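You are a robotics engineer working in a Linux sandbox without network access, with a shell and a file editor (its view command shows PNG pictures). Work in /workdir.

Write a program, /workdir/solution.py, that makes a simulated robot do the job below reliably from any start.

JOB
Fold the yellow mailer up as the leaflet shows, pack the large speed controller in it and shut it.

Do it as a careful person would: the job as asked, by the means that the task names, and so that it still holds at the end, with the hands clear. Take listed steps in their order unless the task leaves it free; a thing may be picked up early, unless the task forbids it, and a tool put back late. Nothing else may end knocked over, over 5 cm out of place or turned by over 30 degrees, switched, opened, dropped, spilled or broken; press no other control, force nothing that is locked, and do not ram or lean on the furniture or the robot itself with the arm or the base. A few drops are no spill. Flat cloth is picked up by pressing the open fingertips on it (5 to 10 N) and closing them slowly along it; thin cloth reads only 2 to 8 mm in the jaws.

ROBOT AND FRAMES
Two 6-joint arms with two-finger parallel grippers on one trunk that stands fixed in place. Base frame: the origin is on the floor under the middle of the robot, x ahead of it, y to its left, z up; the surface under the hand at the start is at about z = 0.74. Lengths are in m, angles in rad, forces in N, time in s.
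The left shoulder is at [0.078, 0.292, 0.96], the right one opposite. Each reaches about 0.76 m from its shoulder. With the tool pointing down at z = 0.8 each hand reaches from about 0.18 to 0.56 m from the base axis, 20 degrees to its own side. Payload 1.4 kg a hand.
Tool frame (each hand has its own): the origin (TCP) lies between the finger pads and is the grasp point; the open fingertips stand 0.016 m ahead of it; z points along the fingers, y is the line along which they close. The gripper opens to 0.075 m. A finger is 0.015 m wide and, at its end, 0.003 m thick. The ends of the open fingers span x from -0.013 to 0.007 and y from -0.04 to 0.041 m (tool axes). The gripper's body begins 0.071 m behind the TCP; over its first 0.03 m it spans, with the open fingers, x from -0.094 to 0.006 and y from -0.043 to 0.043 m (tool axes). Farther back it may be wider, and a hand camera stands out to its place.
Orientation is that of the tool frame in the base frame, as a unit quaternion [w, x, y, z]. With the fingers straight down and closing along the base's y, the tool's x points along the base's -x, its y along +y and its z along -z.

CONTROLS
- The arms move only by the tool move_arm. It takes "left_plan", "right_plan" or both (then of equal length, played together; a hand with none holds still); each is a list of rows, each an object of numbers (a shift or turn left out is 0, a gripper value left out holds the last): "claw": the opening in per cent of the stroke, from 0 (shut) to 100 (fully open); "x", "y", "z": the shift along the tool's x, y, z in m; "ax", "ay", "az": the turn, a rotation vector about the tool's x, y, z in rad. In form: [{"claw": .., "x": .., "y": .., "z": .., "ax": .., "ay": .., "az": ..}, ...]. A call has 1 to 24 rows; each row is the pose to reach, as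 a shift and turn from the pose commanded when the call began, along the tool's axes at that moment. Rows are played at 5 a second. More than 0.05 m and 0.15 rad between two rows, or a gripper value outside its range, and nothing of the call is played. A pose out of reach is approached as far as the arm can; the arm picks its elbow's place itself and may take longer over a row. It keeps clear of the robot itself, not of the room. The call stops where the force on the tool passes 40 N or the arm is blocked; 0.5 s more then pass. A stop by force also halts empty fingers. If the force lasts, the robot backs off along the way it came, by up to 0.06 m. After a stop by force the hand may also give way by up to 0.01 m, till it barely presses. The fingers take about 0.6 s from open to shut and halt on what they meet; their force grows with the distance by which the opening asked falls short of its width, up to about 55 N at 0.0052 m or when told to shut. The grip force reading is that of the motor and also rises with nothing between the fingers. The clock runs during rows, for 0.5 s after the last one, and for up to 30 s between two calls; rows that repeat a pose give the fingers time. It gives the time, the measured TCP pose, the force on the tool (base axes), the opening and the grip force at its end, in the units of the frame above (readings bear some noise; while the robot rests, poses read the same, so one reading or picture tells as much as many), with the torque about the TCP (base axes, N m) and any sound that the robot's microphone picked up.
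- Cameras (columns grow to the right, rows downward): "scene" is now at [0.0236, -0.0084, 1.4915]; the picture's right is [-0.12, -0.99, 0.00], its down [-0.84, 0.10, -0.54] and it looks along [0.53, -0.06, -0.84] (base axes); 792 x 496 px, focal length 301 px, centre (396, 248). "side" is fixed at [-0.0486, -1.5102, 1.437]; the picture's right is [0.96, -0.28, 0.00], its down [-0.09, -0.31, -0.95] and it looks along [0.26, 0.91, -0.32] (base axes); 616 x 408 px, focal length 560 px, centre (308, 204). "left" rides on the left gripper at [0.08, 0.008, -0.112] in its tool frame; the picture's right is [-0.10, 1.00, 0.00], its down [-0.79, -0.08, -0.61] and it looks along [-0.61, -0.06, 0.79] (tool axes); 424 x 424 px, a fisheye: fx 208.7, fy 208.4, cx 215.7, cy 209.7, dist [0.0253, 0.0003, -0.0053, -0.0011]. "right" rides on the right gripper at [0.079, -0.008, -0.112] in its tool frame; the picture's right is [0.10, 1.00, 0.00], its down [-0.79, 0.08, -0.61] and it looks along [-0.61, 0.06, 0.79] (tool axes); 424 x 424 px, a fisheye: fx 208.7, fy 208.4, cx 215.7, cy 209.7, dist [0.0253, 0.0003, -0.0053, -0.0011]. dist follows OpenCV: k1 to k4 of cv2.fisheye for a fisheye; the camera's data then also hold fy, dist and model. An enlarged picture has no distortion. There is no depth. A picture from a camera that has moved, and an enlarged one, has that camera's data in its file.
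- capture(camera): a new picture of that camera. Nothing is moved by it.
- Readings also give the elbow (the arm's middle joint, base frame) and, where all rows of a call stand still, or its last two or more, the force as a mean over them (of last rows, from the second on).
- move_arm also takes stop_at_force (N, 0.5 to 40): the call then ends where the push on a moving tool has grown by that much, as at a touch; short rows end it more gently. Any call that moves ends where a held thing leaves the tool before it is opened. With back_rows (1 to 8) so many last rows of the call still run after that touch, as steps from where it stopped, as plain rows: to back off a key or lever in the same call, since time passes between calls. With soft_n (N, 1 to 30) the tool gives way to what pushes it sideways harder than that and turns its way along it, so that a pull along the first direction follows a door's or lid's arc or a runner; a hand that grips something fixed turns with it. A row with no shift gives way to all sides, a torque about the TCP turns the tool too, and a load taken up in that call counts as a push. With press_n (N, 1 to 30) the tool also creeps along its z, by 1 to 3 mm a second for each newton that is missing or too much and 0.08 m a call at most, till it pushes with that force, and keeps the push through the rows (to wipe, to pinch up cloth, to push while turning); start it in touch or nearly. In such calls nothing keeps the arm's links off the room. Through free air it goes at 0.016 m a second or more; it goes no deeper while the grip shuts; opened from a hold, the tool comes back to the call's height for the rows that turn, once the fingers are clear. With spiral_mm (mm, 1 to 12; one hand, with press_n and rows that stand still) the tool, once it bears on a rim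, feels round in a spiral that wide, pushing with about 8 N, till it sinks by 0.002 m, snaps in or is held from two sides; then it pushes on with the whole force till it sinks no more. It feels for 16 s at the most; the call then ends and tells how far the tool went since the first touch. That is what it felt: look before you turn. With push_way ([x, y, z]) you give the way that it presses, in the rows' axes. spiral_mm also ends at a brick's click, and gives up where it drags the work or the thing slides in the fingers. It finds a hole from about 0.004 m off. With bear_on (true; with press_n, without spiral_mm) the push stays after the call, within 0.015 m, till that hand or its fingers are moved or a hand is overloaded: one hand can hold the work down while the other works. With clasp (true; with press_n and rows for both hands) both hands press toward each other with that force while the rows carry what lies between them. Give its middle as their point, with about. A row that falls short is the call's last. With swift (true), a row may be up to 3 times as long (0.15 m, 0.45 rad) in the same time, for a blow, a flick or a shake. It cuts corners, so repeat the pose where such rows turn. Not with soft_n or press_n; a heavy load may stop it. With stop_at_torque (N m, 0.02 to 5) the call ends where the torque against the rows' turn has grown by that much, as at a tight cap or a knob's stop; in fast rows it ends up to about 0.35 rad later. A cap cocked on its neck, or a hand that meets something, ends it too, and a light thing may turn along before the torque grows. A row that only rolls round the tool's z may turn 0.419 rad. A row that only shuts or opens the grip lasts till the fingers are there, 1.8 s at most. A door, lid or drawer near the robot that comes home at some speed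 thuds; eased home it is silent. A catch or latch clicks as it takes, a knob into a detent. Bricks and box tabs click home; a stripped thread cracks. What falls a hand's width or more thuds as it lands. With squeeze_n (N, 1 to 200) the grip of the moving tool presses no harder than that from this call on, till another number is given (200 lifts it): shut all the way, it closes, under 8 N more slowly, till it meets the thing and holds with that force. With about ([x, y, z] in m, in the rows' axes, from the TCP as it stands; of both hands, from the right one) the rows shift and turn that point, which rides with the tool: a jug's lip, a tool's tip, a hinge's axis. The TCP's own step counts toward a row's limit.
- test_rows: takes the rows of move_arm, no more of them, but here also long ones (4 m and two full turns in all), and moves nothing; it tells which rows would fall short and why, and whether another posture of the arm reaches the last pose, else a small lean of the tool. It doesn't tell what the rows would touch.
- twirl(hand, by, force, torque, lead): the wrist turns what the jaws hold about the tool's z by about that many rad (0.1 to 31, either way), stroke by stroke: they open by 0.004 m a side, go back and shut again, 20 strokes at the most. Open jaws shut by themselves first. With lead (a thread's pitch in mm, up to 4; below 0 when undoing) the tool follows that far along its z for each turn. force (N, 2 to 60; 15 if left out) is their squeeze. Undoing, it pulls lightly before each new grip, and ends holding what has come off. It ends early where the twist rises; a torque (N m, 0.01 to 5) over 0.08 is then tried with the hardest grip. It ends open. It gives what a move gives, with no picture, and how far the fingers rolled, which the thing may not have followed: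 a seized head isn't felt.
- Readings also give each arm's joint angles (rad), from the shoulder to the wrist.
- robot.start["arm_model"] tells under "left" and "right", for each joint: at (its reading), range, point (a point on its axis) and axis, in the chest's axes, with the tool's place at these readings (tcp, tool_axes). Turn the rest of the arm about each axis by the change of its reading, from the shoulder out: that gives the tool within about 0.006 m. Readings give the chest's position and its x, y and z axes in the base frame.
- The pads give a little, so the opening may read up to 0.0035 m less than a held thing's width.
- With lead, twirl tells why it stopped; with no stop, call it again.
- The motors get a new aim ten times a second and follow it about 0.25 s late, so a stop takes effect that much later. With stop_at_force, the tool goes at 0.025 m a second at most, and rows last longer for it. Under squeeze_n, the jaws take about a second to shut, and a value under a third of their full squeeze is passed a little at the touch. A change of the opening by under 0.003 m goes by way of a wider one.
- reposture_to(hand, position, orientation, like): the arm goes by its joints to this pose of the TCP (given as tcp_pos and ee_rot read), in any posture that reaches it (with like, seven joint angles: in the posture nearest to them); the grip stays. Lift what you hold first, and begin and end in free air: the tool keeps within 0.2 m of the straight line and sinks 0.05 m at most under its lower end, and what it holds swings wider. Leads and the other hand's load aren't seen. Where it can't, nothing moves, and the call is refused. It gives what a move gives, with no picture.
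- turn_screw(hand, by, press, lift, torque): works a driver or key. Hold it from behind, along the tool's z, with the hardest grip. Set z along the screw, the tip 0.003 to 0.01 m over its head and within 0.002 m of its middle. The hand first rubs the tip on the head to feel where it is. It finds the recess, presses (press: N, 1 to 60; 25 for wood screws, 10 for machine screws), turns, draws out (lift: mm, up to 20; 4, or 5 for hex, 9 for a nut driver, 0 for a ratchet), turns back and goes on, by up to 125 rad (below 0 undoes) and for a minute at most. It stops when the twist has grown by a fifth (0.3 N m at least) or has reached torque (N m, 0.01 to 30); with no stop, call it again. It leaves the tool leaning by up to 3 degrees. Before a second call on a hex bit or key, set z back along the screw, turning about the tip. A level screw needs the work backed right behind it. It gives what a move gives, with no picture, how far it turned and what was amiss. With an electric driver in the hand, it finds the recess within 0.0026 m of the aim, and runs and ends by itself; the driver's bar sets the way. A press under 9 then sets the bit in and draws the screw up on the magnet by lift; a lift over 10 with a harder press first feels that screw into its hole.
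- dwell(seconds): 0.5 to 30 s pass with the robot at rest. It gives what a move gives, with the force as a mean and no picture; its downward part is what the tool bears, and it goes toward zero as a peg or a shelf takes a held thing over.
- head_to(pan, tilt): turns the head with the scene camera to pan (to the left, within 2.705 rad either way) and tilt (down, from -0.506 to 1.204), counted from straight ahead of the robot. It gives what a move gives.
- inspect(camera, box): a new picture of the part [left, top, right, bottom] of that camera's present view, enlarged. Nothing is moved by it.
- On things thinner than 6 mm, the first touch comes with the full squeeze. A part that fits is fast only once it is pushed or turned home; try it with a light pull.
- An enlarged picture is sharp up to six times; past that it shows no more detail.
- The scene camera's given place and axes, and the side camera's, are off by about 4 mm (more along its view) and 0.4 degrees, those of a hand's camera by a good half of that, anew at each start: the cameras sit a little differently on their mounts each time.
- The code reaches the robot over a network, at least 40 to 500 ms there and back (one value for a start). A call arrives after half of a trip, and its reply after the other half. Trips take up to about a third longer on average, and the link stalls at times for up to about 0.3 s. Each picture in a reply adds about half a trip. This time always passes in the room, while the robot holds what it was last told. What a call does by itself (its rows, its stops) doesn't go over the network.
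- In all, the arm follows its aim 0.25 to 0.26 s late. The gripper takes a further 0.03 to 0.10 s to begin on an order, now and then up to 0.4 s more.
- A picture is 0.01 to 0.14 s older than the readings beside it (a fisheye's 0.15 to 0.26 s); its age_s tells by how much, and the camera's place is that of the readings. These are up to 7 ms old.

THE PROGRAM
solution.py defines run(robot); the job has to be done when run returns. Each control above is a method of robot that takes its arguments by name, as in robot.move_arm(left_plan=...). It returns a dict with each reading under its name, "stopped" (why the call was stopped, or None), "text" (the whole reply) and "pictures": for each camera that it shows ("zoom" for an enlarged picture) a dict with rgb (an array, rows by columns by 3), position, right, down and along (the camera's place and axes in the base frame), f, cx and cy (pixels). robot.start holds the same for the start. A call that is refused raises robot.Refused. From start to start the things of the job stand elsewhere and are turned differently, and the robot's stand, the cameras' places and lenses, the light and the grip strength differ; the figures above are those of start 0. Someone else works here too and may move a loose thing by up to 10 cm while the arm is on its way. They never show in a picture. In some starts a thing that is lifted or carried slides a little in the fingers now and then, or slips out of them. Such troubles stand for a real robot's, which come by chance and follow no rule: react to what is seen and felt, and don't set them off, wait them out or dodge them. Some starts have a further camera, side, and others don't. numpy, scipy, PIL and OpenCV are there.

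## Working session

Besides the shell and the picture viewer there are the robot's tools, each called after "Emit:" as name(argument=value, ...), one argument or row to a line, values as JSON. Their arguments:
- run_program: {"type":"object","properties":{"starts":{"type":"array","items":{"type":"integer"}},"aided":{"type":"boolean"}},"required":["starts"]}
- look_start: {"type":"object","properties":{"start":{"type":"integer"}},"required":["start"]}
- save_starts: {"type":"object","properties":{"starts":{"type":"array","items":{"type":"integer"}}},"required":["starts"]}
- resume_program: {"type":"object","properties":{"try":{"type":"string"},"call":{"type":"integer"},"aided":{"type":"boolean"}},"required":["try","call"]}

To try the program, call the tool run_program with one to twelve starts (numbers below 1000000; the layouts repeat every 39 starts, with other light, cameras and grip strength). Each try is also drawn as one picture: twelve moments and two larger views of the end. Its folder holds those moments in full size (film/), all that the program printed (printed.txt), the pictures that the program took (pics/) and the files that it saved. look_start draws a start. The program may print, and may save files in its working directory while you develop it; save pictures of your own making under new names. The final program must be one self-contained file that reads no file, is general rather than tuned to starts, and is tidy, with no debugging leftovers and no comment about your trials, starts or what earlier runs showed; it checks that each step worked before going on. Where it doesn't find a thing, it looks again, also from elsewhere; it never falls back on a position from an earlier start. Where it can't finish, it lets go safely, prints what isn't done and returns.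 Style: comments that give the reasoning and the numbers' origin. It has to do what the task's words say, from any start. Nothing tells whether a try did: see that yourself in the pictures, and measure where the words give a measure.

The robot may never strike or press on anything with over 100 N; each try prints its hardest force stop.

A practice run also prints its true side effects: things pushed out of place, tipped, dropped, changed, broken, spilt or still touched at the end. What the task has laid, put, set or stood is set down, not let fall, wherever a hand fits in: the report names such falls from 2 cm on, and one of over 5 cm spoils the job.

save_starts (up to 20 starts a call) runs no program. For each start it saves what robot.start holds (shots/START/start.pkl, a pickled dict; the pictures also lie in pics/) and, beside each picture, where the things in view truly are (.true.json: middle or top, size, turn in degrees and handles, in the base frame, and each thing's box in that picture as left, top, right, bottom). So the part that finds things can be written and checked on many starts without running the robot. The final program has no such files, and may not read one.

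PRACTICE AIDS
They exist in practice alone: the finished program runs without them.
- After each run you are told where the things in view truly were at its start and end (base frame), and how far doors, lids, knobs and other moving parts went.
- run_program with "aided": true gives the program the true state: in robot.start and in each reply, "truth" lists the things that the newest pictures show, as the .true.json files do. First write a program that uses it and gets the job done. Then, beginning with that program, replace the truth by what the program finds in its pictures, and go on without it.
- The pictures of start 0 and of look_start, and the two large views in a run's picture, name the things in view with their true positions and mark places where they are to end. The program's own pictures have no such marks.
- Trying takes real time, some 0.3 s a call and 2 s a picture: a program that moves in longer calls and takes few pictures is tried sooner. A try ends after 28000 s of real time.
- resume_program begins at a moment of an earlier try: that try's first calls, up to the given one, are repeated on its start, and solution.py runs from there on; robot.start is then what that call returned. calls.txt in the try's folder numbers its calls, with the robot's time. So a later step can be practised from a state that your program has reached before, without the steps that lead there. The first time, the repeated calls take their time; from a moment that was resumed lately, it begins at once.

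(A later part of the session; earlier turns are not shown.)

Emit:
run_program(
  starts=[157,160,163,166,169,172,175,178,181,184,187,190],
)

```text
start 157: the program ran to its end; ended at 1290 s after 532 calls; force stops 1, the hardest at 40 N; side effects: none; picture: runs/109_start157/film.png
truly, at the start (base frame, m): yellow mailer middle [0.332, 0.153, 0.741], turned -103.0 degrees; large speed controller middle [0.402, -0.118, 0.758], turned -2.0 degrees; yellow mailer inside top [0.336, 0.152, 0.743], turned -103.0 degrees; yellow mailer left outer wall middle [0.356, 0.26, 0.741], turned to -0.0 degrees (shut 90.0, open 0.0); yellow mailer left wall top middle [0.363, 0.289, 0.741], turned to -0.0 degrees (shut 90.0, open 0.0); yellow mailer left front ear middle [0.28, 0.269, 0.741], turned to -0.0 degrees (shut 90.0, open 0.0); yellow mailer left inner wall middle [0.369, 0.317, 0.741], turned to -0.0 degrees (shut 90.0, open 0.0); yellow mailer left back ear middle [0.429, 0.235, 0.741], turned to 0.0 degrees (shut 90.0, open 0.0); red lead middle [0.265, -0.415, 0.743]; orange lead middle [0.32, -0.415, 0.743]; yellow mailer front wall middle [0.256, 0.17, 0.741], turned to 0.0 degrees (shut 90.0, open 0.0); blue lead middle [0.375, -0.415, 0.743]; yellow mailer back wall middle [0.408, 0.135, 0.741], turned to -0.0 degrees (shut 90.0, open 0.0); orange plug middle [0.317, -0.298, 0.746], turned 0.0 degrees; red plug middle [0.262, -0.301, 0.746], turned 0.0 degrees; orange plug middle [0.317, -0.531, 0.746], turned -180.0 degrees
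truly, at the end (base frame, m): yellow mailer middle [0.402, 0.067, 0.741], turned -82.0 degrees; large speed controller middle [0.41, 0.064, 0.761], turned 11.0 degrees; yellow mailer inside top [0.406, 0.068, 0.743], turned -82.0 degrees; red lead middle [0.265, -0.415, 0.743]; orange lead middle [0.32, -0.415, 0.743]; red plug middle [0.262, -0.301, 0.746], turned 0.0 degrees; orange plug middle [0.317, -0.298, 0.746], turned 0.0 degrees; blue lead middle [0.375, -0.415, 0.743]; blue plug middle [0.372, -0.298, 0.746], turned 0.0 degrees; red plug middle [0.262, -0.529, 0.746], turned -180.0 degrees; orange plug middle [0.317, -0.531, 0.746], turned -180.0 degrees; blue plug middle [0.372, -0.531, 0.746], turned -180.0 degrees; yellow mailer left wall top middle [0.39, 0.146, 0.795], turned to 85.6 degrees (shut 90.0, open 0.0); yellow mailer left front ear middle [0.361, 0.142, 0.767], turned to 89.4 degrees (shut 90.0, open 0.0); yellow mailer left outer wall middle [0.39, 0.15, 0.768], turned to 89.5 degrees (shut 90.0, open 0.0); yellow mailer left inner wall middle [0.391, 0.143, 0.769], turned to 93.6 degrees (shut 90.0, open 0.0)
truly, parts that move: yellow mailer left outer wall turns from 90 (shut) to 0 (open) degrees: -0 at the start, -1.5 to 90.5 on the way, 89.5 at the end; yellow mailer left wall top turns from 90 (shut) to 0 (open) degrees: -0 at the start, -3.1 to 98.2 on the way, 85.6 at the end; yellow mailer left front ear turns from 90 (shut) to 0 (open) degrees: -0 at the start, -44.6 to 155 on the way, 89.4 at the end; yellow mailer left inner wall turns from 90 (shut) to 0 (open) degrees: -0 at the start, -0.1 to 107.5 on the way, 93.6 at the end; yellow mailer left back ear turns from 90 (shut) to 0 (open) degrees: 0 at the start, -19.6 to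 151.2 on the way, 89.4 at the end; yellow mailer front wall turns from 90 (shut) to 0 (open) degrees: 0 at the start, 0 to 151 on the way, 88.5 at the end; yellow mailer back wall turns from 90 (shut) to 0 (open) degrees: -0 at the start, -0 to 144.9 on the way, 91.4 at the end; yellow mailer lid turns from 90 (shut) to 0 (open) degrees: -0 at the start, -3.3 to 91.2 on the way, 90.9 at the end
The mailer is folded, the speed controller is in it and the lid is shut.

start 160: the program ran to its end; ended at 1396 s after 504 calls; force stops 0; side effects: none; picture: runs/109_start160/film.png
truly, at the start (base frame, m): yellow mailer middle [0.276, -0.072, 0.741], turned -86.0 degrees; large speed controller middle [0.52, -0.165, 0.758], turned 128.0 degrees; yellow mailer inside top [0.28, -0.071, 0.743], turned -86.0 degrees; yellow mailer left outer wall middle [0.268, 0.038, 0.741], turned to -0.0 degrees (shut 90.0, open 0.0); yellow mailer left wall top middle [0.266, 0.068, 0.741], turned to -0.0 degrees (shut 90.0, open 0.0); yellow mailer left inner wall middle [0.264, 0.097, 0.741], turned to -0.0 degrees (shut 90.0, open 0.0); yellow mailer left back ear middle [0.345, 0.036, 0.741], turned to 0.0 degrees (shut 90.0, open 0.0); yellow mailer left front ear middle [0.192, 0.025, 0.741], turned to -0.0 degrees (shut 90.0, open 0.0); yellow mailer right inner wall middle [0.287, -0.24, 0.741], turned to 0.0 degrees (shut 90.0, open 0.0); blue plug middle [0.372, -0.399, 0.746], turned 0.0 degrees; orange plug middle [0.317, -0.399, 0.746], turned 0.0 degrees; yellow mailer right wall top middle [0.285, -0.211, 0.741], turned to -0.0 degrees (shut 90.0, open 0.0); red plug middle [0.262, -0.401, 0.746], turned 0.0 degrees; yellow mailer back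 wall middle [0.354, -0.066, 0.741], turned to -0.0 degrees (shut 90.0, open 0.0); yellow mailer right back ear middle [0.359, -0.168, 0.741], turned to 0.0 degrees (shut 90.0, open 0.0); yellow mailer front wall middle [0.198, -0.077, 0.741], turned to 0.0 degrees (shut 90.0, open 0.0)
truly, at the end (base frame, m): yellow mailer middle [0.398, 0.071, 0.741], turned -83.0 degrees; large speed controller middle [0.402, 0.069, 0.761], turned 99.0 degrees; yellow mailer inside top [0.402, 0.072, 0.743], turned -83.0 degrees; red plug middle [0.262, -0.401, 0.746], turned 0.0 degrees; orange plug middle [0.317, -0.399, 0.746], turned 0.0 degrees; blue plug middle [0.372, -0.399, 0.746], turned 0.0 degrees; red lead middle [0.265, -0.515, 0.743]; orange lead middle [0.32, -0.515, 0.743]; blue lead middle [0.375, -0.515, 0.743]; yellow mailer left wall top middle [0.388, 0.151, 0.795], turned to 85.1 degrees (shut 90.0, open 0.0); yellow mailer left front ear middle [0.358, 0.147, 0.767], turned to 89.4 degrees (shut 90.0, open 0.0); yellow mailer left outer wall middle [0.387, 0.154, 0.768], turned to 89.5 degrees (shut 90.0, open 0.0); yellow mailer left inner wall middle [0.388, 0.147, 0.769], turned to 94.1 degrees (shut 90.0, open 0.0); yellow mailer left lid wing middle [0.389, 0.141, 0.773], turned to 94.4 degrees (shut 90.0, open 0.0); yellow mailer left back ear middle [0.416, 0.154, 0.766], turned to 89.4 degrees (shut 90.0, open 0.0); red plug middle [0.262, -0.629, 0.746], turned 180.0 degrees
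truly, parts that move: yellow mailer left outer wall turns from 90 (shut) to 0 (open) degrees: -0 at the start, -1.7 to 90.5 on the way, 89.5 at the end; yellow mailer left wall top turns from 90 (shut) to 0 (open) degrees: -0 at the start, -3.3 to 98.2 on the way, 85.1 at the end; yellow mailer left inner wall turns from 90 (shut) to 0 (open) degrees: -0 at the start, -0 to 108.6 on the way, 94.1 at the end; yellow mailer left back ear turns from 90 (shut) to 0 (open) degrees: 0 at the start, -45.5 to 156.2 on the way, 89.4 at the end; yellow mailer left front ear turns from 90 (shut) to 0 (open) degrees: -0 at the start, -29.5 to 150.4 on the way, 89.4 at the end; yellow mailer right inner wall turns from 90 (shut) to 0 (open) degrees: 0 at the start, 0 to 109.3 on the way, 93.6 at the end; yellow mailer right wall top turns from 90 (shut) to 0 (open) degrees: -0 at the start, -3.9 to 99.2 on the way, 85.6 at the end; yellow mailer back wall turns from 90 (shut) to 0 (open) degrees: -0 at the start, -0 to 152.9 on the way, 91.3 at the end
The mailer is folded, the speed controller is in it and the lid is shut.

start 163: the program ran to its end; ended at 1198 s after 489 calls; force stops 0; side effects: none; picture: runs/109_start163/film.png
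truly, at the start (base frame, m): yellow mailer middle [0.386, 0.234, 0.741], turned 4.0 degrees; large speed controller middle [0.467, -0.082, 0.758], turned -104.0 degrees; yellow mailer inside top [0.385, 0.238, 0.743], turned 4.0 degrees; orange plug middle [0.317, -0.431, 0.746], turned 180.0 degrees; orange lead middle [0.32, -0.315, 0.743]; red plug middle [0.262, -0.429, 0.746], turned 180.0 degrees; yellow mailer back wall middle [0.381, 0.312, 0.741], turned to -0.0 degrees (shut 90.0, open 0.0); red lead middle [0.265, -0.315, 0.743]; blue plug middle [0.372, -0.431, 0.746], turned 180.0 degrees; blue lead middle [0.375, -0.315, 0.743]; yellow mailer lid middle [0.376, 0.388, 0.741], turned to -0.0 degrees (shut 90.0, open 0.0); yellow mailer left back ear middle [0.279, 0.303, 0.741], turned to 0.0 degrees (shut 90.0, open 0.0); yellow mailer right back ear middle [0.483, 0.317, 0.741], turned to 0.0 degrees (shut 90.0, open 0.0); yellow mailer left outer wall middle [0.276, 0.227, 0.741], turned to -0.0 degrees (shut 90.0, open 0.0); yellow mailer left lid wing middle [0.285, 0.383, 0.741], turned to 0.0 degrees (shut 90.0, open 0.0); yellow mailer right outer wall middle [0.495, 0.241, 0.741], turned to -0.0 degrees (shut 90.0, open 0.0)
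truly, at the end (base frame, m): yellow mailer middle [0.394, 0.071, 0.741], turned -86.0 degrees; large speed controller middle [0.394, 0.069, 0.761], turned -175.0 degrees; yellow mailer inside top [0.398, 0.071, 0.743], turned -86.0 degrees; red plug middle [0.262, -0.429, 0.746], turned 180.0 degrees; red lead middle [0.265, -0.315, 0.743]; orange plug middle [0.317, -0.431, 0.746], turned 180.0 degrees; orange lead middle [0.32, -0.315, 0.743]; blue plug middle [0.372, -0.431, 0.746], turned 180.0 degrees; blue lead middle [0.375, -0.315, 0.743]; red plug middle [0.262, -0.201, 0.746], turned 0.0 degrees; orange plug middle [0.317, -0.199, 0.746], turned 0.0 degrees; blue plug middle [0.372, -0.199, 0.746], turned 0.0 degrees; yellow mailer left wall top middle [0.389, 0.151, 0.795], turned to 86.2 degrees (shut 90.0, open 0.0); yellow mailer left front ear middle [0.359, 0.149, 0.767], turned to 89.4 degrees (shut 90.0, open 0.0); yellow mailer left outer wall middle [0.388, 0.154, 0.768], turned to 89.5 degrees (shut 90.0, open 0.0); yellow mailer left inner wall middle [0.389, 0.147, 0.769], turned to 93.0 degrees (shut 90.0, open 0.0)
truly, parts that move: yellow mailer back wall turns from 90 (shut) to 0 (open) degrees: -0 at the start, -0 to 147.9 on the way, 91.4 at the end; yellow mailer lid turns from 90 (shut) to 0 (open) degrees: -0 at the start, -3.4 to 91.3 on the way, 91.2 at the end; yellow mailer left back ear turns from 90 (shut) to 0 (open) degrees: 0 at the start, -27.7 to 153.2 on the way, 89.4 at the end; yellow mailer right back ear turns from 90 (shut) to 0 (open) degrees: 0 at the start, -27.7 to 154.3 on the way, 89.4 at the end; yellow mailer left outer wall turns from 90 (shut) to 0 (open) degrees: -0 at the start, -1.5 to 90.5 on the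 way, 89.5 at the end; yellow mailer left lid wing turns from 90 (shut) to 0 (open) degrees: 0 at the start, 0 to 165.5 on the way, 93.9 at the end; yellow mailer right outer wall turns from 90 (shut) to 0 (open) degrees: -0 at the start, -1.5 to 90.5 on the way, 89.5 at the end; yellow mailer tuck flap turns from 90 (shut) to 0 (open) degrees: -0 at the start, -4.5 to 120.8 on the way, 88.3 at the end
The mailer is folded, the speed controller is in it and the lid is shut.

start 166: the program ran to its end; ended at 1337 s after 561 calls; force stops 1, the hardest at 40 N; side effects: none; picture: runs/109_start166/film.png
truly, at the start (base frame, m): yellow mailer middle [0.319, 0.156, 0.741], turned -25.0 degrees; large speed controller middle [0.307, -0.169, 0.758], turned -153.0 degrees; yellow mailer inside top [0.32, 0.159, 0.743], turned -25.0 degrees; yellow mailer front wall middle [0.286, 0.085, 0.741], turned to 0.0 degrees (shut 90.0, open 0.0); yellow mailer back wall middle [0.352, 0.226, 0.741], turned to -0.0 degrees (shut 90.0, open 0.0); yellow mailer right front ear middle [0.379, 0.043, 0.741], turned to -0.0 degrees (shut 90.0, open 0.0); yellow mailer left back ear middle [0.259, 0.268, 0.741], turned to 0.0 degrees (shut 90.0, open 0.0); yellow mailer lid middle [0.384, 0.295, 0.741], turned to -0.0 degrees (shut 90.0, open 0.0); yellow mailer left lid wing middle [0.302, 0.335, 0.741], turned to 0.0 degrees (shut 90.0, open 0.0); yellow mailer left outer wall middle [0.219, 0.202, 0.741], turned to -0.0 degrees (shut 90.0, open 0.0); yellow mailer left wall top middle [0.192, 0.215, 0.741], turned to -0.0 degrees (shut 90.0, open 0.0); yellow mailer right back ear middle [0.444, 0.181, 0.741], turned to 0.0 degrees (shut 90.0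, open 0.0); yellow mailer left front ear middle [0.193, 0.13, 0.741], turned to -0.0 degrees (shut 90.0, open 0.0); yellow mailer right lid wing middle [0.467, 0.257, 0.741], turned to 0.0 degrees (shut 90.0, open 0.0); yellow mailer left inner wall middle [0.166, 0.227, 0.741], turned to -0.0 degrees (shut 90.0, open 0.0); yellow mailer right outer wall middle [0.418, 0.109, 0.741], turned to -0.0 degrees (shut 90.0, open 0.0)
truly, at the end (base frame, m): yellow mailer middle [0.398, 0.065, 0.741], turned -84.0 degrees; large speed controller middle [0.409, 0.06, 0.761], turned -173.0 degrees; yellow mailer inside top [0.402, 0.066, 0.743], turned -84.0 degrees; orange lead middle [0.27, -0.365, 0.743]; blue lead middle [0.325, -0.365, 0.743]; red lead middle [0.215, -0.365, 0.743]; orange plug middle [0.267, -0.481, 0.746], turned 180.0 degrees; blue plug middle [0.322, -0.481, 0.746], turned 180.0 degrees; red plug middle [0.212, -0.479, 0.746], turned 180.0 degrees; orange plug middle [0.267, -0.249, 0.746], turned 0.0 degrees; blue plug middle [0.322, -0.249, 0.746], turned 0.0 degrees; red plug middle [0.212, -0.251, 0.746], turned 0.0 degrees; yellow mailer left wall top middle [0.39, 0.145, 0.795], turned to 85.5 degrees (shut 90.0, open 0.0); yellow mailer left front ear middle [0.36, 0.142, 0.767], turned to 89.4 degrees (shut 90.0, open 0.0); yellow mailer left outer wall middle [0.389, 0.149, 0.768], turned to 89.5 degrees (shut 90.0, open 0.0); yellow mailer left inner wall middle [0.39, 0.141, 0.769], turned to 93.7 degrees (shut 90.0, open 0.0)
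truly, parts that move: yellow mailer front wall turns from 90 (shut) to 0 (open) degrees: 0 at the start, 0 to 146.7 on the way, 89 at the end; yellow mailer back wall turns from 90 (shut) to 0 (open) degrees: -0 at the start, -0 to 149.8 on the way, 91.4 at the end; yellow mailer right front ear turns from 90 (shut) to 0 (open) degrees: -0 at the start, -27.9 to 149.1 on the way, 89.4 at the end; yellow mailer left back ear turns from 90 (shut) to 0 (open) degrees: 0 at the start, -33.5 to 155.8 on the way, 89.4 at the end; yellow mailer lid turns from 90 (shut) to 0 (open) degrees: -0 at the start, -3.2 to 91.2 on the way, 91.2 at the end; yellow mailer left lid wing turns from 90 (shut) to 0 (open) degrees: 0 at the start, 0 to 163.4 on the way, 91.3 at the end; yellow mailer left outer wall turns from 90 (shut) to 0 (open) degrees: -0 at the start, -1.5 to 90.6 on the way, 89.5 at the end; yellow mailer left wall top turns from 90 (shut) to 0 (open) degrees: -0 at the start, -3.1 to 98.1 on the way, 85.5 at the end
The mailer is folded, the speed controller is in it and the lid is shut.

start 169: the program ran to its end; ended at 1228 s after 545 calls; force stops 0; side effects: none; picture: runs/109_start169/film.png
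truly, at the start (base frame, m): yellow mailer middle [0.304, -0.039, 0.741], turned -52.0 degrees; large speed controller middle [0.328, -0.232, 0.758], turned 101.0 degrees; yellow mailer inside top [0.307, -0.037, 0.743], turned -52.0 degrees; blue plug middle [0.322, -0.399, 0.746], turned 0.0 degrees; yellow mailer left outer wall middle [0.236, 0.047, 0.741], turned to -0.0 degrees (shut 90.0, open 0.0); orange plug middle [0.267, -0.399, 0.746], turned 0.0 degrees; yellow mailer left back ear middle [0.301, 0.089, 0.741], turned to 0.0 degrees (shut 90.0, open 0.0); yellow mailer left wall top middle [0.217, 0.071, 0.741], turned to -0.0 degrees (shut 90.0, open 0.0); yellow mailer right inner wall middle [0.409, -0.171, 0.741], turned to -0.0 degrees (shut 90.0, open 0.0); yellow mailer left inner wall middle [0.199, 0.093, 0.741], turned to -0.0 degrees (shut 90.0, open 0.0); yellow mailer back wall middle [0.365, 0.009, 0.741], turned to -0.0 degrees (shut 90.0, open 0.0); yellow mailer left front ear middle [0.181, -0.007, 0.741], turned to -0.0 degrees (shut 90.0, open 0.0); yellow mailer right front ear middle [0.308, -0.167, 0.741], turned to -0.0 degrees (shut 90.0, open 0.0); yellow mailer right wall top middle [0.391, -0.149, 0.741], turned to -0.0 degrees (shut 90.0, open 0.0); yellow mailer left lid wing middle [0.369, 0.129, 0.741], turned to 0.0 degrees (shut 90.0, open 0.0); yellow mailer front wall middle [0.243, -0.087, 0.741], turned to 0.0 degrees (shut 90.0, open 0.0)
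truly, at the end (base frame, m): yellow mailer middle [0.413, 0.074, 0.741], turned -81.0 degrees; large speed controller middle [0.417, 0.072, 0.761], turned 103.0 degrees; yellow mailer inside top [0.417, 0.075, 0.743], turned -81.0 degrees; orange plug middle [0.267, -0.399, 0.746], turned 0.0 degrees; blue plug middle [0.322, -0.399, 0.746], turned 0.0 degrees; red plug middle [0.212, -0.401, 0.746], turned 0.0 degrees; orange lead middle [0.27, -0.515, 0.743]; blue lead middle [0.325, -0.515, 0.743]; red lead middle [0.215, -0.515, 0.743]; yellow mailer left wall top middle [0.401, 0.154, 0.795], turned to 86.3 degrees (shut 90.0, open 0.0); yellow mailer left front ear middle [0.371, 0.149, 0.767], turned to 89.4 degrees (shut 90.0, open 0.0); yellow mailer left outer wall middle [0.4, 0.157, 0.768], turned to 89.5 degrees (shut 90.0, open 0.0); yellow mailer left inner wall middle [0.401, 0.15, 0.769], turned to 92.9 degrees (shut 90.0, open 0.0); yellow mailer left lid wing middle [0.403, 0.144, 0.774], turned to 93.9 degrees (shut 90.0, open 0.0); yellow mailer left back ear middle [0.429, 0.158, 0.766], turned to 89.4 degrees (shut 90.0, open 0.0); orange plug middle [0.267, -0.631, 0.746], turned 180.0 degrees
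truly, parts that move: yellow mailer left outer wall turns from 90 (shut) to 0 (open) degrees: -0 at the start, -1.5 to 90.5 on the way, 89.5 at the end; yellow mailer left back ear turns from 90 (shut) to 0 (open) degrees: 0 at the start, -32.2 to 155.6 on the way, 89.4 at the end; yellow mailer left wall top turns from 90 (shut) to 0 (open) degrees: -0 at the start, -3.2 to 98.2 on the way, 86.3 at the end; yellow mailer right inner wall turns from 90 (shut) to 0 (open) degrees: -0 at the start, -0.1 to 107.6 on the way, 93.9 at the end; yellow mailer left inner wall turns from 90 (shut) to 0 (open) degrees: -0 at the start, -0 to 109 on the way, 92.9 at the end; yellow mailer back wall turns from 90 (shut) to 0 (open) degrees: -0 at the start, -0.2 to 149.5 on the way, 91 at the end; yellow mailer left front ear turns from 90 (shut) to 0 (open) degrees: -0 at the start, -36.4 to 153.9 on the way, 89.4 at the end; yellow mailer right front ear turns from 90 (shut) to 0 (open) degrees: -0 at the start, -36.4 to 151 on the way, 89.4 at the end
The mailer is folded, the speed controller is in it and the lid is shut.

start 172: the program ran to its end; ended at 1072 s after 446 calls; force stops 0; side effects: none; picture: runs/109_start172/film.png
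truly, at the start (base frame, m): yellow mailer middle [0.453, 0.213, 0.741], turned -103.0 degrees; large speed controller middle [0.568, -0.142, 0.758], turned -18.0 degrees; yellow mailer inside top [0.457, 0.212, 0.743], turned -103.0 degrees; red lead middle [0.365, -0.415, 0.743]; red plug middle [0.362, -0.301, 0.746], turned 0.0 degrees; orange lead middle [0.42, -0.415, 0.743]; red plug middle [0.362, -0.529, 0.746], turned -180.0 degrees; orange plug middle [0.417, -0.298, 0.746], turned 0.0 degrees; orange plug middle [0.417, -0.531, 0.746], turned -180.0 degrees; blue lead middle [0.475, -0.415, 0.743]; yellow mailer front wall middle [0.377, 0.23, 0.741], turned to 0.0 degrees (shut 90.0, open 0.0); blue plug middle [0.472, -0.298, 0.746], turned 0.0 degrees; blue plug middle [0.472, -0.531, 0.746], turned -180.0 degrees; yellow mailer right front ear middle [0.355, 0.131, 0.741], turned to -0.0 degrees (shut 90.0, open 0.0); yellow mailer left front ear middle [0.402, 0.33, 0.741], turned to -0.0 degrees (shut 90.0, open 0.0); yellow mailer right outer wall middle [0.428, 0.106, 0.741], turned to -0.0 degrees (shut 90.0, open 0.0)
truly, at the end (base frame, m): yellow mailer middle [0.395, 0.061, 0.741], turned -84.0 degrees; large speed controller middle [0.405, 0.06, 0.761], turned 6.0 degrees; yellow mailer inside top [0.399, 0.061, 0.743], turned -84.0 degrees; red lead middle [0.365, -0.415, 0.743]; red plug middle [0.362, -0.301, 0.746], turned 0.0 degrees; orange lead middle [0.42, -0.415, 0.743]; orange plug middle [0.417, -0.298, 0.746], turned 0.0 degrees; red plug middle [0.362, -0.529, 0.746], turned -180.0 degrees; blue lead middle [0.475, -0.415, 0.743]; orange plug middle [0.417, -0.531, 0.746], turned -180.0 degrees; blue plug middle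 [0.472, -0.298, 0.746], turned 0.0 degrees; yellow mailer left wall top middle [0.387, 0.141, 0.795], turned to 86.7 degrees (shut 90.0, open 0.0); yellow mailer left front ear middle [0.357, 0.138, 0.767], turned to 89.4 degrees (shut 90.0, open 0.0); yellow mailer left outer wall middle [0.387, 0.144, 0.768], turned to 89.5 degrees (shut 90.0, open 0.0); yellow mailer left inner wall middle [0.388, 0.137, 0.769], turned to 92.5 degrees (shut 90.0, open 0.0); yellow mailer left lid wing middle [0.388, 0.131, 0.773], turned to 93.7 degrees (shut 90.0, open 0.0)
truly, parts that move: yellow mailer front wall turns from 90 (shut) to 0 (open) degrees: 0 at the start, 0 to 147 on the way, 88.4 at the end; yellow mailer right front ear turns from 90 (shut) to 0 (open) degrees: -0 at the start, -28.2 to 151.5 on the way, 89.4 at the end; yellow mailer left front ear turns from 90 (shut) to 0 (open) degrees: -0 at the start, -28.2 to 151.3 on the way, 89.4 at the end; yellow mailer right outer wall turns from 90 (shut) to 0 (open) degrees: -0 at the start, -1.2 to 90.5 on the way, 89.5 at the end; yellow mailer left outer wall turns from 90 (shut) to 0 (open) degrees: -0 at the start, -1.3 to 90.4 on the way, 89.5 at the end; yellow mailer left wall top turns from 90 (shut) to 0 (open) degrees: -0 at the start, -3 to 99.1 on the way, 86.7 at the end; yellow mailer left inner wall turns from 90 (shut) to 0 (open) degrees: -0 at the start, -0.1 to 98.2 on the way, 92.5 at the end; yellow mailer back wall turns from 90 (shut) to 0 (open) degrees: -0 at the start, -0 to 147.2 on the way, 91.4 at the end
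The mailer is folded, the speed controller is in it and the lid is shut.

start 175: the program ran to its end; ended at 1203 s after 512 calls; force stops 1, the hardest at 40 N; side effects: none; picture: runs/109_start175/film.png
truly, at the start (base frame, m): yellow mailer middle [0.351, 0.076, 0.741], turned -109.0 degrees; large speed controller middle [0.353, -0.222, 0.758], turned -41.0 degrees; yellow mailer inside top [0.354, 0.075, 0.743], turned -109.0 degrees; yellow mailer front wall middle [0.277, 0.101, 0.741], turned to 0.0 degrees (shut 90.0, open 0.0); yellow mailer left front ear middle [0.311, 0.197, 0.741], turned to -0.0 degrees (shut 90.0, open 0.0); yellow mailer left outer wall middle [0.386, 0.18, 0.741], turned to -0.0 degrees (shut 90.0, open 0.0); yellow mailer right inner wall middle [0.297, -0.084, 0.741], turned to -0.0 degrees (shut 90.0, open 0.0); yellow mailer left wall top middle [0.395, 0.208, 0.741], turned to -0.0 degrees (shut 90.0, open 0.0); yellow mailer right wall top middle [0.306, -0.057, 0.741], turned to -0.0 degrees (shut 90.0, open 0.0); yellow mailer right back ear middle [0.391, -0.045, 0.741], turned to 0.0 degrees (shut 90.0, open 0.0); yellow mailer back wall middle [0.425, 0.051, 0.741], turned to -0.0 degrees (shut 90.0, open 0.0); yellow mailer right front ear middle [0.245, 0.003, 0.741], turned to -0.0 degrees (shut 90.0, open 0.0); yellow mailer left back ear middle [0.456, 0.148, 0.741], turned to 0.0 degrees (shut 90.0, open 0.0); yellow mailer left inner wall middle [0.404, 0.236, 0.741], turned to -0.0 degrees (shut 90.0, open 0.0); yellow mailer right outer wall middle [0.316, -0.028, 0.741], turned to -0.0 degrees (shut 90.0, open 0.0); yellow mailer right lid wing middle [0.469, -0.06, 0.741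], turned to 0.0 degrees (shut 90.0, open 0.0)
truly, at the end (base frame, m): yellow mailer middle [0.403, 0.07, 0.741], turned -84.0 degrees; large speed controller middle [0.411, 0.068, 0.761], turned 8.0 degrees; yellow mailer inside top [0.407, 0.071, 0.743], turned -84.0 degrees; red plug middle [0.262, -0.401, 0.746], turned 0.0 degrees; orange plug middle [0.317, -0.399, 0.746], turned 0.0 degrees; blue plug middle [0.372, -0.399, 0.746], turned 0.0 degrees; red lead middle [0.265, -0.515, 0.743]; orange lead middle [0.32, -0.515, 0.743]; blue lead middle [0.375, -0.515, 0.743]; yellow mailer left wall top middle [0.394, 0.15, 0.795], turned to 85.5 degrees (shut 90.0, open 0.0); yellow mailer left front ear middle [0.365, 0.147, 0.767], turned to 89.4 degrees (shut 90.0, open 0.0); yellow mailer left outer wall middle [0.394, 0.153, 0.768], turned to 89.5 degrees (shut 90.0, open 0.0); yellow mailer left inner wall middle [0.395, 0.146, 0.769], turned to 93.7 degrees (shut 90.0, open 0.0); yellow mailer left lid wing middle [0.396, 0.141, 0.773], turned to 93.5 degrees (shut 90.0, open 0.0); yellow mailer left back ear middle [0.423, 0.153, 0.766], turned to 89.4 degrees (shut 90.0, open 0.0); red plug middle [0.262, -0.629, 0.746], turned 180.0 degrees
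truly, parts that move: yellow mailer front wall turns from 90 (shut) to 0 (open) degrees: 0 at the start, 0 to 146.6 on the way, 89.1 at the end; yellow mailer left front ear turns from 90 (shut) to 0 (open) degrees: -0 at the start, -27.9 to 152.2 on the way, 89.4 at the end; yellow mailer left outer wall turns from 90 (shut) to 0 (open) degrees: -0 at the start, -1.5 to 90.5 on the way, 89.5 at the end; yellow mailer right inner wall turns from 90 (shut) to 0 (open) degrees: -0 at the start, -0 to 109.9 on the way, 93.9 at the end; yellow mailer left wall top turns from 90 (shut) to 0 (open) degrees: -0 at the start, -3.1 to 98.2 on the way, 85.5 at the end; yellow mailer right wall top turns from 90 (shut) to 0 (open) degrees: -0 at the start, -3.5 to 97.3 on the way, 85.3 at the end; yellow mailer right back ear turns from 90 (shut) to 0 (open) degrees: 0 at the start, -12.9 to 154 on the way, 89.4 at the end; yellow mailer back wall turns from 90 (shut) to 0 (open) degrees: -0 at the start, -0 to 142.3 on the way, 91.4 at the end
The mailer is folded, the speed controller is in it and the lid is shut.

start 178: the program ran to its end; ended at 1163 s after 499 calls; force stops 0; side effects: none; picture: runs/109_start178/film.png
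truly, at the start (base frame, m): yellow mailer middle [0.447, 0.235, 0.741], turned -83.0 degrees; large speed controller middle [0.507, -0.05, 0.758], turned 50.0 degrees; yellow mailer inside top [0.451, 0.236, 0.743], turned -83.0 degrees; red lead middle [0.315, -0.365, 0.743]; orange lead middle [0.37, -0.365, 0.743]; red plug middle [0.312, -0.479, 0.746], turned -180.0 degrees; yellow mailer left front ear middle [0.358, 0.327, 0.741], turned to -0.0 degrees (shut 90.0, open 0.0); orange plug middle [0.367, -0.481, 0.746], turned -180.0 degrees; yellow mailer front wall middle [0.37, 0.226, 0.741], turned to 0.0 degrees (shut 90.0, open 0.0); blue lead middle [0.425, -0.365, 0.743]; red plug middle [0.312, -0.251, 0.746], turned 0.0 degrees; blue plug middle [0.422, -0.481, 0.746], turned -180.0 degrees; orange plug middle [0.367, -0.248, 0.746], turned 0.0 degrees; yellow mailer left outer wall middle [0.433, 0.345, 0.741], turned to -0.0 degrees (shut 90.0, open 0.0); yellow mailer left wall top middle [0.429, 0.374, 0.741], turned to -0.0 degrees (shut 90.0, open 0.0); blue plug middle [0.422, -0.248, 0.746], turned 0.0 degrees
truly, at the end (base frame, m): yellow mailer middle [0.408, 0.063, 0.741], turned -81.0 degrees; large speed controller middle [0.423, 0.061, 0.761], turned 12.0 degrees; yellow mailer inside top [0.412, 0.063, 0.743], turned -81.0 degrees; red lead middle [0.315, -0.365, 0.743]; orange lead middle [0.37, -0.365, 0.743]; red plug middle [0.312, -0.479, 0.746], turned -180.0 degrees; red plug middle [0.312, -0.251, 0.746], turned 0.0 degrees; orange plug middle [0.367, -0.481, 0.746], turned -180.0 degrees; blue lead middle [0.425, -0.365, 0.743]; orange plug middle [0.367, -0.248, 0.746], turned 0.0 degrees; blue plug middle [0.422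, -0.481, 0.746], turned -180.0 degrees; blue plug middle [0.422, -0.248, 0.746], turned 0.0 degrees; yellow mailer left wall top middle [0.396, 0.142, 0.795], turned to 85.6 degrees (shut 90.0, open 0.0); yellow mailer left front ear middle [0.367, 0.137, 0.767], turned to 89.4 degrees (shut 90.0, open 0.0); yellow mailer left outer wall middle [0.395, 0.145, 0.768], turned to 89.5 degrees (shut 90.0, open 0.0); yellow mailer left inner wall middle [0.396, 0.138, 0.769], turned to 93.6 degrees (shut 90.0, open 0.0)
truly, parts that move: yellow mailer left front ear turns from 90 (shut) to 0 (open) degrees: -0 at the start, -28.8 to 149.4 on the way, 89.4 at the end; yellow mailer front wall turns from 90 (shut) to 0 (open) degrees: 0 at the start, 0 to 147 on the way, 89.2 at the end; yellow mailer left outer wall turns from 90 (shut) to 0 (open) degrees: -0 at the start, -1.3 to 90.5 on the way, 89.5 at the end; yellow mailer left wall top turns from 90 (shut) to 0 (open) degrees: -0 at the start, -2.9 to 98.1 on the way, 85.6 at the end; yellow mailer left inner wall turns from 90 (shut) to 0 (open) degrees: -0 at the start, -0 to 107.8 on the way, 93.6 at the end; yellow mailer back wall turns from 90 (shut) to 0 (open) degrees: -0 at the start, -0 to 145.1 on the way, 91.3 at the end; yellow mailer right outer wall turns from 90 (shut) to 0 (open) degrees: -0 at the start, -1.6 to 90.5 on the way, 89.5 at the end; yellow mailer right back ear turns from 90 (shut) to 0 (open) degrees: 0 at the start, -20.1 to 153.5 on the way, 89.4 at the end
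The mailer is folded, the speed controller is in it and the lid is shut.

start 181: the program ran to its end; ended at 1252 s after 526 calls; force stops 1, the hardest at 40 N; side effects: none; picture: runs/109_start181/film.png
truly, at the start (base frame, m): yellow mailer middle [0.374, 0.222, 0.741], turned -115.0 degrees; large speed controller middle [0.449, -0.074, 0.758], turned 34.0 degrees; yellow mailer inside top [0.378, 0.22, 0.743], turned -115.0 degrees; red lead middle [0.315, -0.365, 0.743]; yellow mailer left front ear middle [0.348, 0.347, 0.741], turned to -0.0 degrees (shut 90.0, open 0.0); orange lead middle [0.37, -0.365, 0.743]; red plug middle [0.312, -0.479, 0.746], turned -180.0 degrees; yellow mailer front wall middle [0.304, 0.254, 0.741], turned to 0.0 degrees (shut 90.0, open 0.0); yellow mailer left outer wall middle [0.421, 0.321, 0.741], turned to -0.0 degrees (shut 90.0, open 0.0); orange plug middle [0.367, -0.481, 0.746], turned -180.0 degrees; blue lead middle [0.425, -0.365, 0.743]; yellow mailer left wall top middle [0.433, 0.348, 0.741], turned to -0.0 degrees (shut 90.0, open 0.0); red plug middle [0.312, -0.251, 0.746], turned 0.0 degrees; yellow mailer left inner wall middle [0.445, 0.375, 0.741], turned to -0.0 degrees (shut 90.0, open 0.0); orange plug middle [0.367, -0.248, 0.746], turned 0.0 degrees; blue plug middle [0.422, -0.481, 0.746], turned -180.0 degrees
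truly, at the end (base frame, m): yellow mailer middle [0.402, 0.068, 0.741], turned -84.0 degrees; large speed controller middle [0.411, 0.065, 0.761], turned 7.0 degrees; yellow mailer inside top [0.406, 0.068, 0.743], turned -84.0 degrees; red lead middle [0.315, -0.365, 0.743]; orange lead middle [0.37, -0.365, 0.743]; red plug middle [0.312, -0.479, 0.746], turned -180.0 degrees; red plug middle [0.312, -0.251, 0.746], turned 0.0 degrees; orange plug middle [0.367, -0.481, 0.746], turned -180.0 degrees; blue lead middle [0.425, -0.365, 0.743]; orange plug middle [0.367, -0.248, 0.746], turned 0.0 degrees; blue plug middle [0.422, -0.481, 0.746], turned -180.0 degrees; blue plug middle [0.422, -0.248, 0.746], turned 0.0 degrees; yellow mailer left wall top middle [0.394, 0.148, 0.795], turned to 85.3 degrees (shut 90.0, open 0.0); yellow mailer left front ear middle [0.364, 0.145, 0.767], turned to 89.4 degrees (shut 90.0, open 0.0); yellow mailer left outer wall middle [0.393, 0.151, 0.768], turned to 89.5 degrees (shut 90.0, open 0.0); yellow mailer left inner wall middle [0.394, 0.144, 0.769], turned to 93.9 degrees (shut 90.0, open 0.0)
truly, parts that move: yellow mailer left front ear turns from 90 (shut) to 0 (open) degrees: -0 at the start, -31.7 to 152.3 on the way, 89.4 at the end; yellow mailer front wall turns from 90 (shut) to 0 (open) degrees: 0 at the start, 0 to 147.7 on the way, 88.8 at the end; yellow mailer left outer wall turns from 90 (shut) to 0 (open) degrees: -0 at the start, -1.6 to 90.5 on the way, 89.5 at the end; yellow mailer left wall top turns from 90 (shut) to 0 (open) degrees: -0 at the start, -3.3 to 98.2 on the way, 85.3 at the end; yellow mailer left inner wall turns from 90 (shut) to 0 (open) degrees: -0 at the start, -0.2 to 108.7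 on the way, 93.9 at the end; yellow mailer back wall turns from 90 (shut) to 0 (open) degrees: -0 at the start, -0 to 153.4 on the way, 91.4 at the end; yellow mailer left back ear turns from 90 (shut) to 0 (open) degrees: 0 at the start, -46.6 to 155.2 on the way, 89.4 at the end; yellow mailer lid turns from 90 (shut) to 0 (open) degrees: -0 at the start, -4.7 to 91.3 on the way, 91 at the end
The mailer is folded, the speed controller is in it and the lid is shut.

start 184: the program ran to its end; ended at 1110 s after 473 calls; force stops 0; side effects: none; picture: runs/109_start184/film.png
truly, at the start (base frame, m): yellow mailer middle [0.406, 0.126, 0.741], turned -70.0 degrees; large speed controller middle [0.524, -0.157, 0.758], turned 98.0 degrees; yellow mailer inside top [0.41, 0.128, 0.743], turned -70.0 degrees; yellow mailer left outer wall middle [0.369, 0.23, 0.741], turned to -0.0 degrees (shut 90.0, open 0.0); yellow mailer left front ear middle [0.3, 0.197, 0.741], turned to -0.0 degrees (shut 90.0, open 0.0); yellow mailer left wall top middle [0.359, 0.258, 0.741], turned to -0.0 degrees (shut 90.0, open 0.0); yellow mailer left inner wall middle [0.349, 0.285, 0.741], turned to -0.0 degrees (shut 90.0, open 0.0); yellow mailer front wall middle [0.333, 0.1, 0.741], turned to 0.0 degrees (shut 90.0, open 0.0); yellow mailer left back ear middle [0.444, 0.249, 0.741], turned to 0.0 degrees (shut 90.0, open 0.0); yellow mailer back wall middle [0.48, 0.153, 0.741], turned to -0.0 degrees (shut 90.0, open 0.0); red lead middle [0.265, -0.415, 0.743]; orange lead middle [0.32, -0.415, 0.743]; yellow mailer left lid wing middle [0.521, 0.265, 0.741], turned to 0.0 degrees (shut 90.0, open 0.0); yellow mailer right front ear middle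 [0.369, 0.004, 0.741], turned to -0.0 degrees (shut 90.0, open 0.0); blue lead middle [0.375, -0.415, 0.743]; yellow mailer right outer wall middle [0.444, 0.023, 0.741], turned to -0.0 degrees (shut 90.0, open 0.0)
truly, at the end (base frame, m): yellow mailer middle [0.395, 0.058, 0.741], turned -82.0 degrees; large speed controller middle [0.403, 0.056, 0.761], turned 97.0 degrees; yellow mailer inside top [0.399, 0.058, 0.743], turned -82.0 degrees; red lead middle [0.265, -0.415, 0.743]; orange lead middle [0.32, -0.415, 0.743]; red plug middle [0.262, -0.301, 0.746], turned 0.0 degrees; orange plug middle [0.317, -0.299, 0.746], turned 0.0 degrees; blue lead middle [0.375, -0.415, 0.743]; blue plug middle [0.372, -0.299, 0.746], turned 0.0 degrees; red plug middle [0.262, -0.529, 0.746], turned 180.0 degrees; orange plug middle [0.317, -0.531, 0.746], turned 180.0 degrees; blue plug middle [0.372, -0.531, 0.746], turned 180.0 degrees; yellow mailer left wall top middle [0.383, 0.137, 0.795], turned to 85.9 degrees (shut 90.0, open 0.0); yellow mailer left front ear middle [0.354, 0.133, 0.767], turned to 89.4 degrees (shut 90.0, open 0.0); yellow mailer left outer wall middle [0.383, 0.14, 0.768], turned to 89.5 degrees (shut 90.0, open 0.0); yellow mailer left inner wall middle [0.384, 0.133, 0.769], turned to 93.3 degrees (shut 90.0, open 0.0)
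truly, parts that move: yellow mailer left outer wall turns from 90 (shut) to 0 (open) degrees: -0 at the start, -1.4 to 90.5 on the way, 89.5 at the end; yellow mailer left front ear turns from 90 (shut) to 0 (open) degrees: -0 at the start, -9.7 to 151.1 on the way, 89.4 at the end; yellow mailer left wall top turns from 90 (shut) to 0 (open) degrees: -0 at the start, -3.1 to 98.9 on the way, 85.9 at the end; yellow mailer left inner wall turns from 90 (shut) to 0 (open) degrees: -0 at the start, -0 to 108.1 on the way, 93.3 at the end; yellow mailer front wall turns from 90 (shut) to 0 (open) degrees: 0 at the start, 0 to 139.1 on the way, 89 at the end; yellow mailer left back ear turns from 90 (shut) to 0 (open) degrees: 0 at the start, -24.9 to 153 on the way, 89.4 at the end; yellow mailer back wall turns from 90 (shut) to 0 (open) degrees: -0 at the start, -0 to 147 on the way, 91.4 at the end; yellow mailer left lid wing turns from 90 (shut) to 0 (open) degrees: 0 at the start, 0 to 163.6 on the way, 93 at the end
The mailer is folded, the speed controller is in it and the lid is shut.

start 187: the program ran to its end; ended at 1002 s after 453 calls; force stops 0; side effects: none; picture: runs/109_start187/film.png
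truly, at the start (base frame, m): yellow mailer middle [0.402, 0.069, 0.741], turned -73.0 degrees; large speed controller middle [0.542, -0.067, 0.758], turned 134.0 degrees; yellow mailer inside top [0.406, 0.07, 0.743], turned -73.0 degrees; yellow mailer left wall top middle [0.362, 0.203, 0.741], turned to -0.0 degrees (shut 90.0, open 0.0); yellow mailer left outer wall middle [0.37, 0.174, 0.741], turned to -0.0 degrees (shut 90.0, open 0.0); yellow mailer left inner wall middle [0.353, 0.231, 0.741], turned to -0.0 degrees (shut 90.0, open 0.0); yellow mailer left front ear middle [0.299, 0.145, 0.741], turned to -0.0 degrees (shut 90.0, open 0.0); yellow mailer right front ear middle [0.359, -0.051, 0.741], turned to -0.0 degrees (shut 90.0, open 0.0); yellow mailer left back ear middle [0.446, 0.189, 0.741], turned to 0.0 degrees (shut 90.0, open 0.0); red plug middle [0.362, -0.251, 0.746], turned 0.0 degrees; yellow mailer right wall top middle [0.443, -0.065, 0.741], turned to -0.0 degrees (shut 90.0, open 0.0); yellow mailer right inner wall middle [0.451, -0.092, 0.741], turned to -0.0 degrees (shut 90.0, open 0.0); yellow mailer front wall middle [0.328, 0.047, 0.741], turned to 0.0 degrees (shut 90.0, open 0.0); yellow mailer right outer wall middle [0.434, -0.036, 0.741], turned to -0.0 degrees (shut 90.0, open 0.0); yellow mailer back wall middle [0.477, 0.092, 0.741], turned to -0.0 degrees (shut 90.0, open 0.0); orange plug middle [0.417, -0.249, 0.746], turned 0.0 degrees
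truly, at the end (base frame, m): yellow mailer middle [0.391, 0.084, 0.741], turned -87.0 degrees; large speed controller middle [0.395, 0.082, 0.761], turned 93.0 degrees; yellow mailer inside top [0.395, 0.084, 0.743], turned -87.0 degrees; red plug middle [0.362, -0.251, 0.746], turned 0.0 degrees; orange plug middle [0.417, -0.249, 0.746], turned 0.0 degrees; yellow mailer left wall top middle [0.387, 0.164, 0.795], turned to 85.5 degrees (shut 90.0, open 0.0); yellow mailer right wall top middle [0.396, 0.004, 0.795], turned to 85.5 degrees (shut 90.0, open 0.0); yellow mailer left lid wing middle [0.428, 0.156, 0.846], turned to 94.4 degrees (shut 90.0, open 0.0); yellow mailer right lid wing middle [0.435, 0.015, 0.846], turned to 93.8 degrees (shut 90.0, open 0.0); yellow mailer left outer wall middle [0.387, 0.167, 0.768], turned to 89.5 degrees (shut 90.0, open 0.0); blue plug middle [0.472, -0.249, 0.746], turned 0.0 degrees; yellow mailer left front ear middle [0.359, 0.162, 0.766], turned to 89.4 degrees (shut 90.0, open 0.0); yellow mailer right outer wall middle [0.396, 0.0, 0.768], turned to 89.5 degrees (shut 90.0, open 0.0); yellow mailer right front ear middle [0.367, 0.002, 0.766], turned to 89.4 degrees (shut 90.0, open 0.0); yellow mailer left inner wall middle [0.387, 0.16, 0.769], turned to 93.7 degrees (shut 90.0, open 0.0); yellow mailer right inner wall middle [0.395, 0.007, 0.769], turned to 93.7 degrees (shut 90.0, open 0.0)
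truly, parts that move: yellow mailer left wall top turns from 90 (shut) to 0 (open) degrees: -0 at the start, -2.6 to 99 on the way, 85.5 at the end; yellow mailer left outer wall turns from 90 (shut) to 0 (open) degrees: -0 at the start, -1.1 to 90.5 on the way, 89.5 at the end; yellow mailer left inner wall turns from 90 (shut) to 0 (open) degrees: -0 at the start, -0 to 109.3 on the way, 93.7 at the end; yellow mailer left front ear turns from 90 (shut) to 0 (open) degrees: -0 at the start, -27.9 to 153.2 on the way, 89.4 at the end; yellow mailer right front ear turns from 90 (shut) to 0 (open) degrees: -0 at the start, -27.9 to 147.4 on the way, 89.4 at the end; yellow mailer left back ear turns from 90 (shut) to 0 (open) degrees: 0 at the start, -41.1 to 155.6 on the way, 89.4 at the end; yellow mailer right wall top turns from 90 (shut) to 0 (open) degrees: -0 at the start, -3.7 to 97.4 on the way, 85.5 at the end; yellow mailer right inner wall turns from 90 (shut) to 0 (open) degrees: -0 at the start, -0.1 to 107 on the way, 93.7 at the end
The mailer is not packed and shut: the speed controller is not to be seen.

start 190: the program ran to its end; ended at 931 s after 476 calls; force stops 0; side effects: none; picture: runs/109_start190/film.png
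truly, at the start (base frame, m): yellow mailer middle [0.444, 0.002, 0.741], turned -110.0 degrees; large speed controller middle [0.657, -0.182, 0.758], turned 132.0 degrees; yellow mailer inside top [0.448, 0.001, 0.743], turned -110.0 degrees; yellow mailer right front ear middle [0.337, -0.067, 0.741], turned to -0.0 degrees (shut 90.0, open 0.0); yellow mailer left front ear middle [0.408, 0.125, 0.741], turned to -0.0 degrees (shut 90.0, open 0.0); yellow mailer right inner wall middle [0.385, -0.156, 0.741], turned to -0.0 degrees (shut 90.0, open 0.0); yellow mailer right wall top middle [0.395, -0.129, 0.741], turned to -0.0 degrees (shut 90.0, open 0.0); yellow mailer front wall middle [0.372, 0.029, 0.741], turned to 0.0 degrees (shut 90.0, open 0.0); yellow mailer right outer wall middle [0.406, -0.101, 0.741], turned to -0.0 degrees (shut 90.0, open 0.0); yellow mailer left outer wall middle [0.483, 0.105, 0.741], turned to -0.0 degrees (shut 90.0, open 0.0); yellow mailer right back ear middle [0.48, -0.12, 0.741], turned to 0.0 degrees (shut 90.0, open 0.0); yellow mailer left wall top middle [0.493, 0.133, 0.741], turned to -0.0 degrees (shut 90.0, open 0.0); yellow mailer left inner wall middle [0.503, 0.16, 0.741], turned to -0.0 degrees (shut 90.0, open 0.0); red plug middle [0.362, -0.351, 0.746], turned 0.0 degrees; yellow mailer back wall middle [0.518, -0.025, 0.741], turned to -0.0 degrees (shut 90.0, open 0.0); orange plug middle [0.417, -0.348, 0.746], turned 0.0 degrees
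truly, at the end (base frame, m): yellow mailer middle [0.444, 0.002, 0.741], turned -110.0 degrees; large speed controller middle [0.732, -0.147, 0.758], turned 135.0 degrees; yellow mailer inside top [0.448, 0.001, 0.743], turned -110.0 degrees; red plug middle [0.362, -0.351, 0.746], turned 0.0 degrees; red lead middle [0.365, -0.465, 0.743]; orange plug middle [0.417, -0.348, 0.746], turned 0.0 degrees; orange lead middle [0.42, -0.465, 0.743]; blue plug middle [0.472, -0.348, 0.746], turned 0.0 degrees; red plug middle [0.362, -0.579, 0.746], turned -180.0 degrees; blue lead middle [0.475, -0.465, 0.743]; orange plug middle [0.417, -0.581, 0.746], turned -180.0 degrees; yellow mailer right inner wall middle [0.385, -0.156, 0.741], turned to -0.0 degrees (shut 90.0, open 0.0); yellow mailer right wall top middle [0.395, -0.129, 0.741], turned to -0.0 degrees (shut 90.0, open 0.0); blue plug middle [0.472, -0.581, 0.746], turned -180.0 degrees; yellow mailer left front ear middle [0.408, 0.125, 0.741], turned to -0.0 degrees (shut 90.0, open 0.0); yellow mailer right outer wall middle [0.406, -0.101, 0.741], turned to -0.0 degrees (shut 90.0, open 0.0)
truly, parts that move: yellow mailer right front ear turns from 90 (shut) to 0 (open) degrees: -0 at the start, -0 to -0 on the way, -0 at the end; yellow mailer left front ear turns from 90 (shut) to 0 (open) degrees: -0 at the start, -0 to -0 on the way, -0 at the end; yellow mailer right inner wall turns from 90 (shut) to 0 (open) degrees: -0 at the start, -0 to -0 on the way, -0 at the end; yellow mailer right wall top turns from 90 (shut) to 0 (open) degrees: -0 at the start, -0 to -0 on the way, -0 at the end; yellow mailer front wall turns from 90 (shut) to 0 (open) degrees: 0 at the start, 0 to 0 on the way, 0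 at the end; yellow mailer right outer wall turns from 90 (shut) to 0 (open) degrees: -0 at the start, -0 to -0 on the way, -0 at the end; yellow mailer left outer wall turns from 90 (shut) to 0 (open) degrees: -0 at the start, -0 to -0 on the way, -0 at the end; yellow mailer right back ear turns from 90 (shut) to 0 (open) degrees: 0 at the start, 0 to 0 on the way, 0 at the end
The mailer is not packed and shut: could not slide the mailer into reach: could not set the speed controller aside: the speed controller is out of reach.
```

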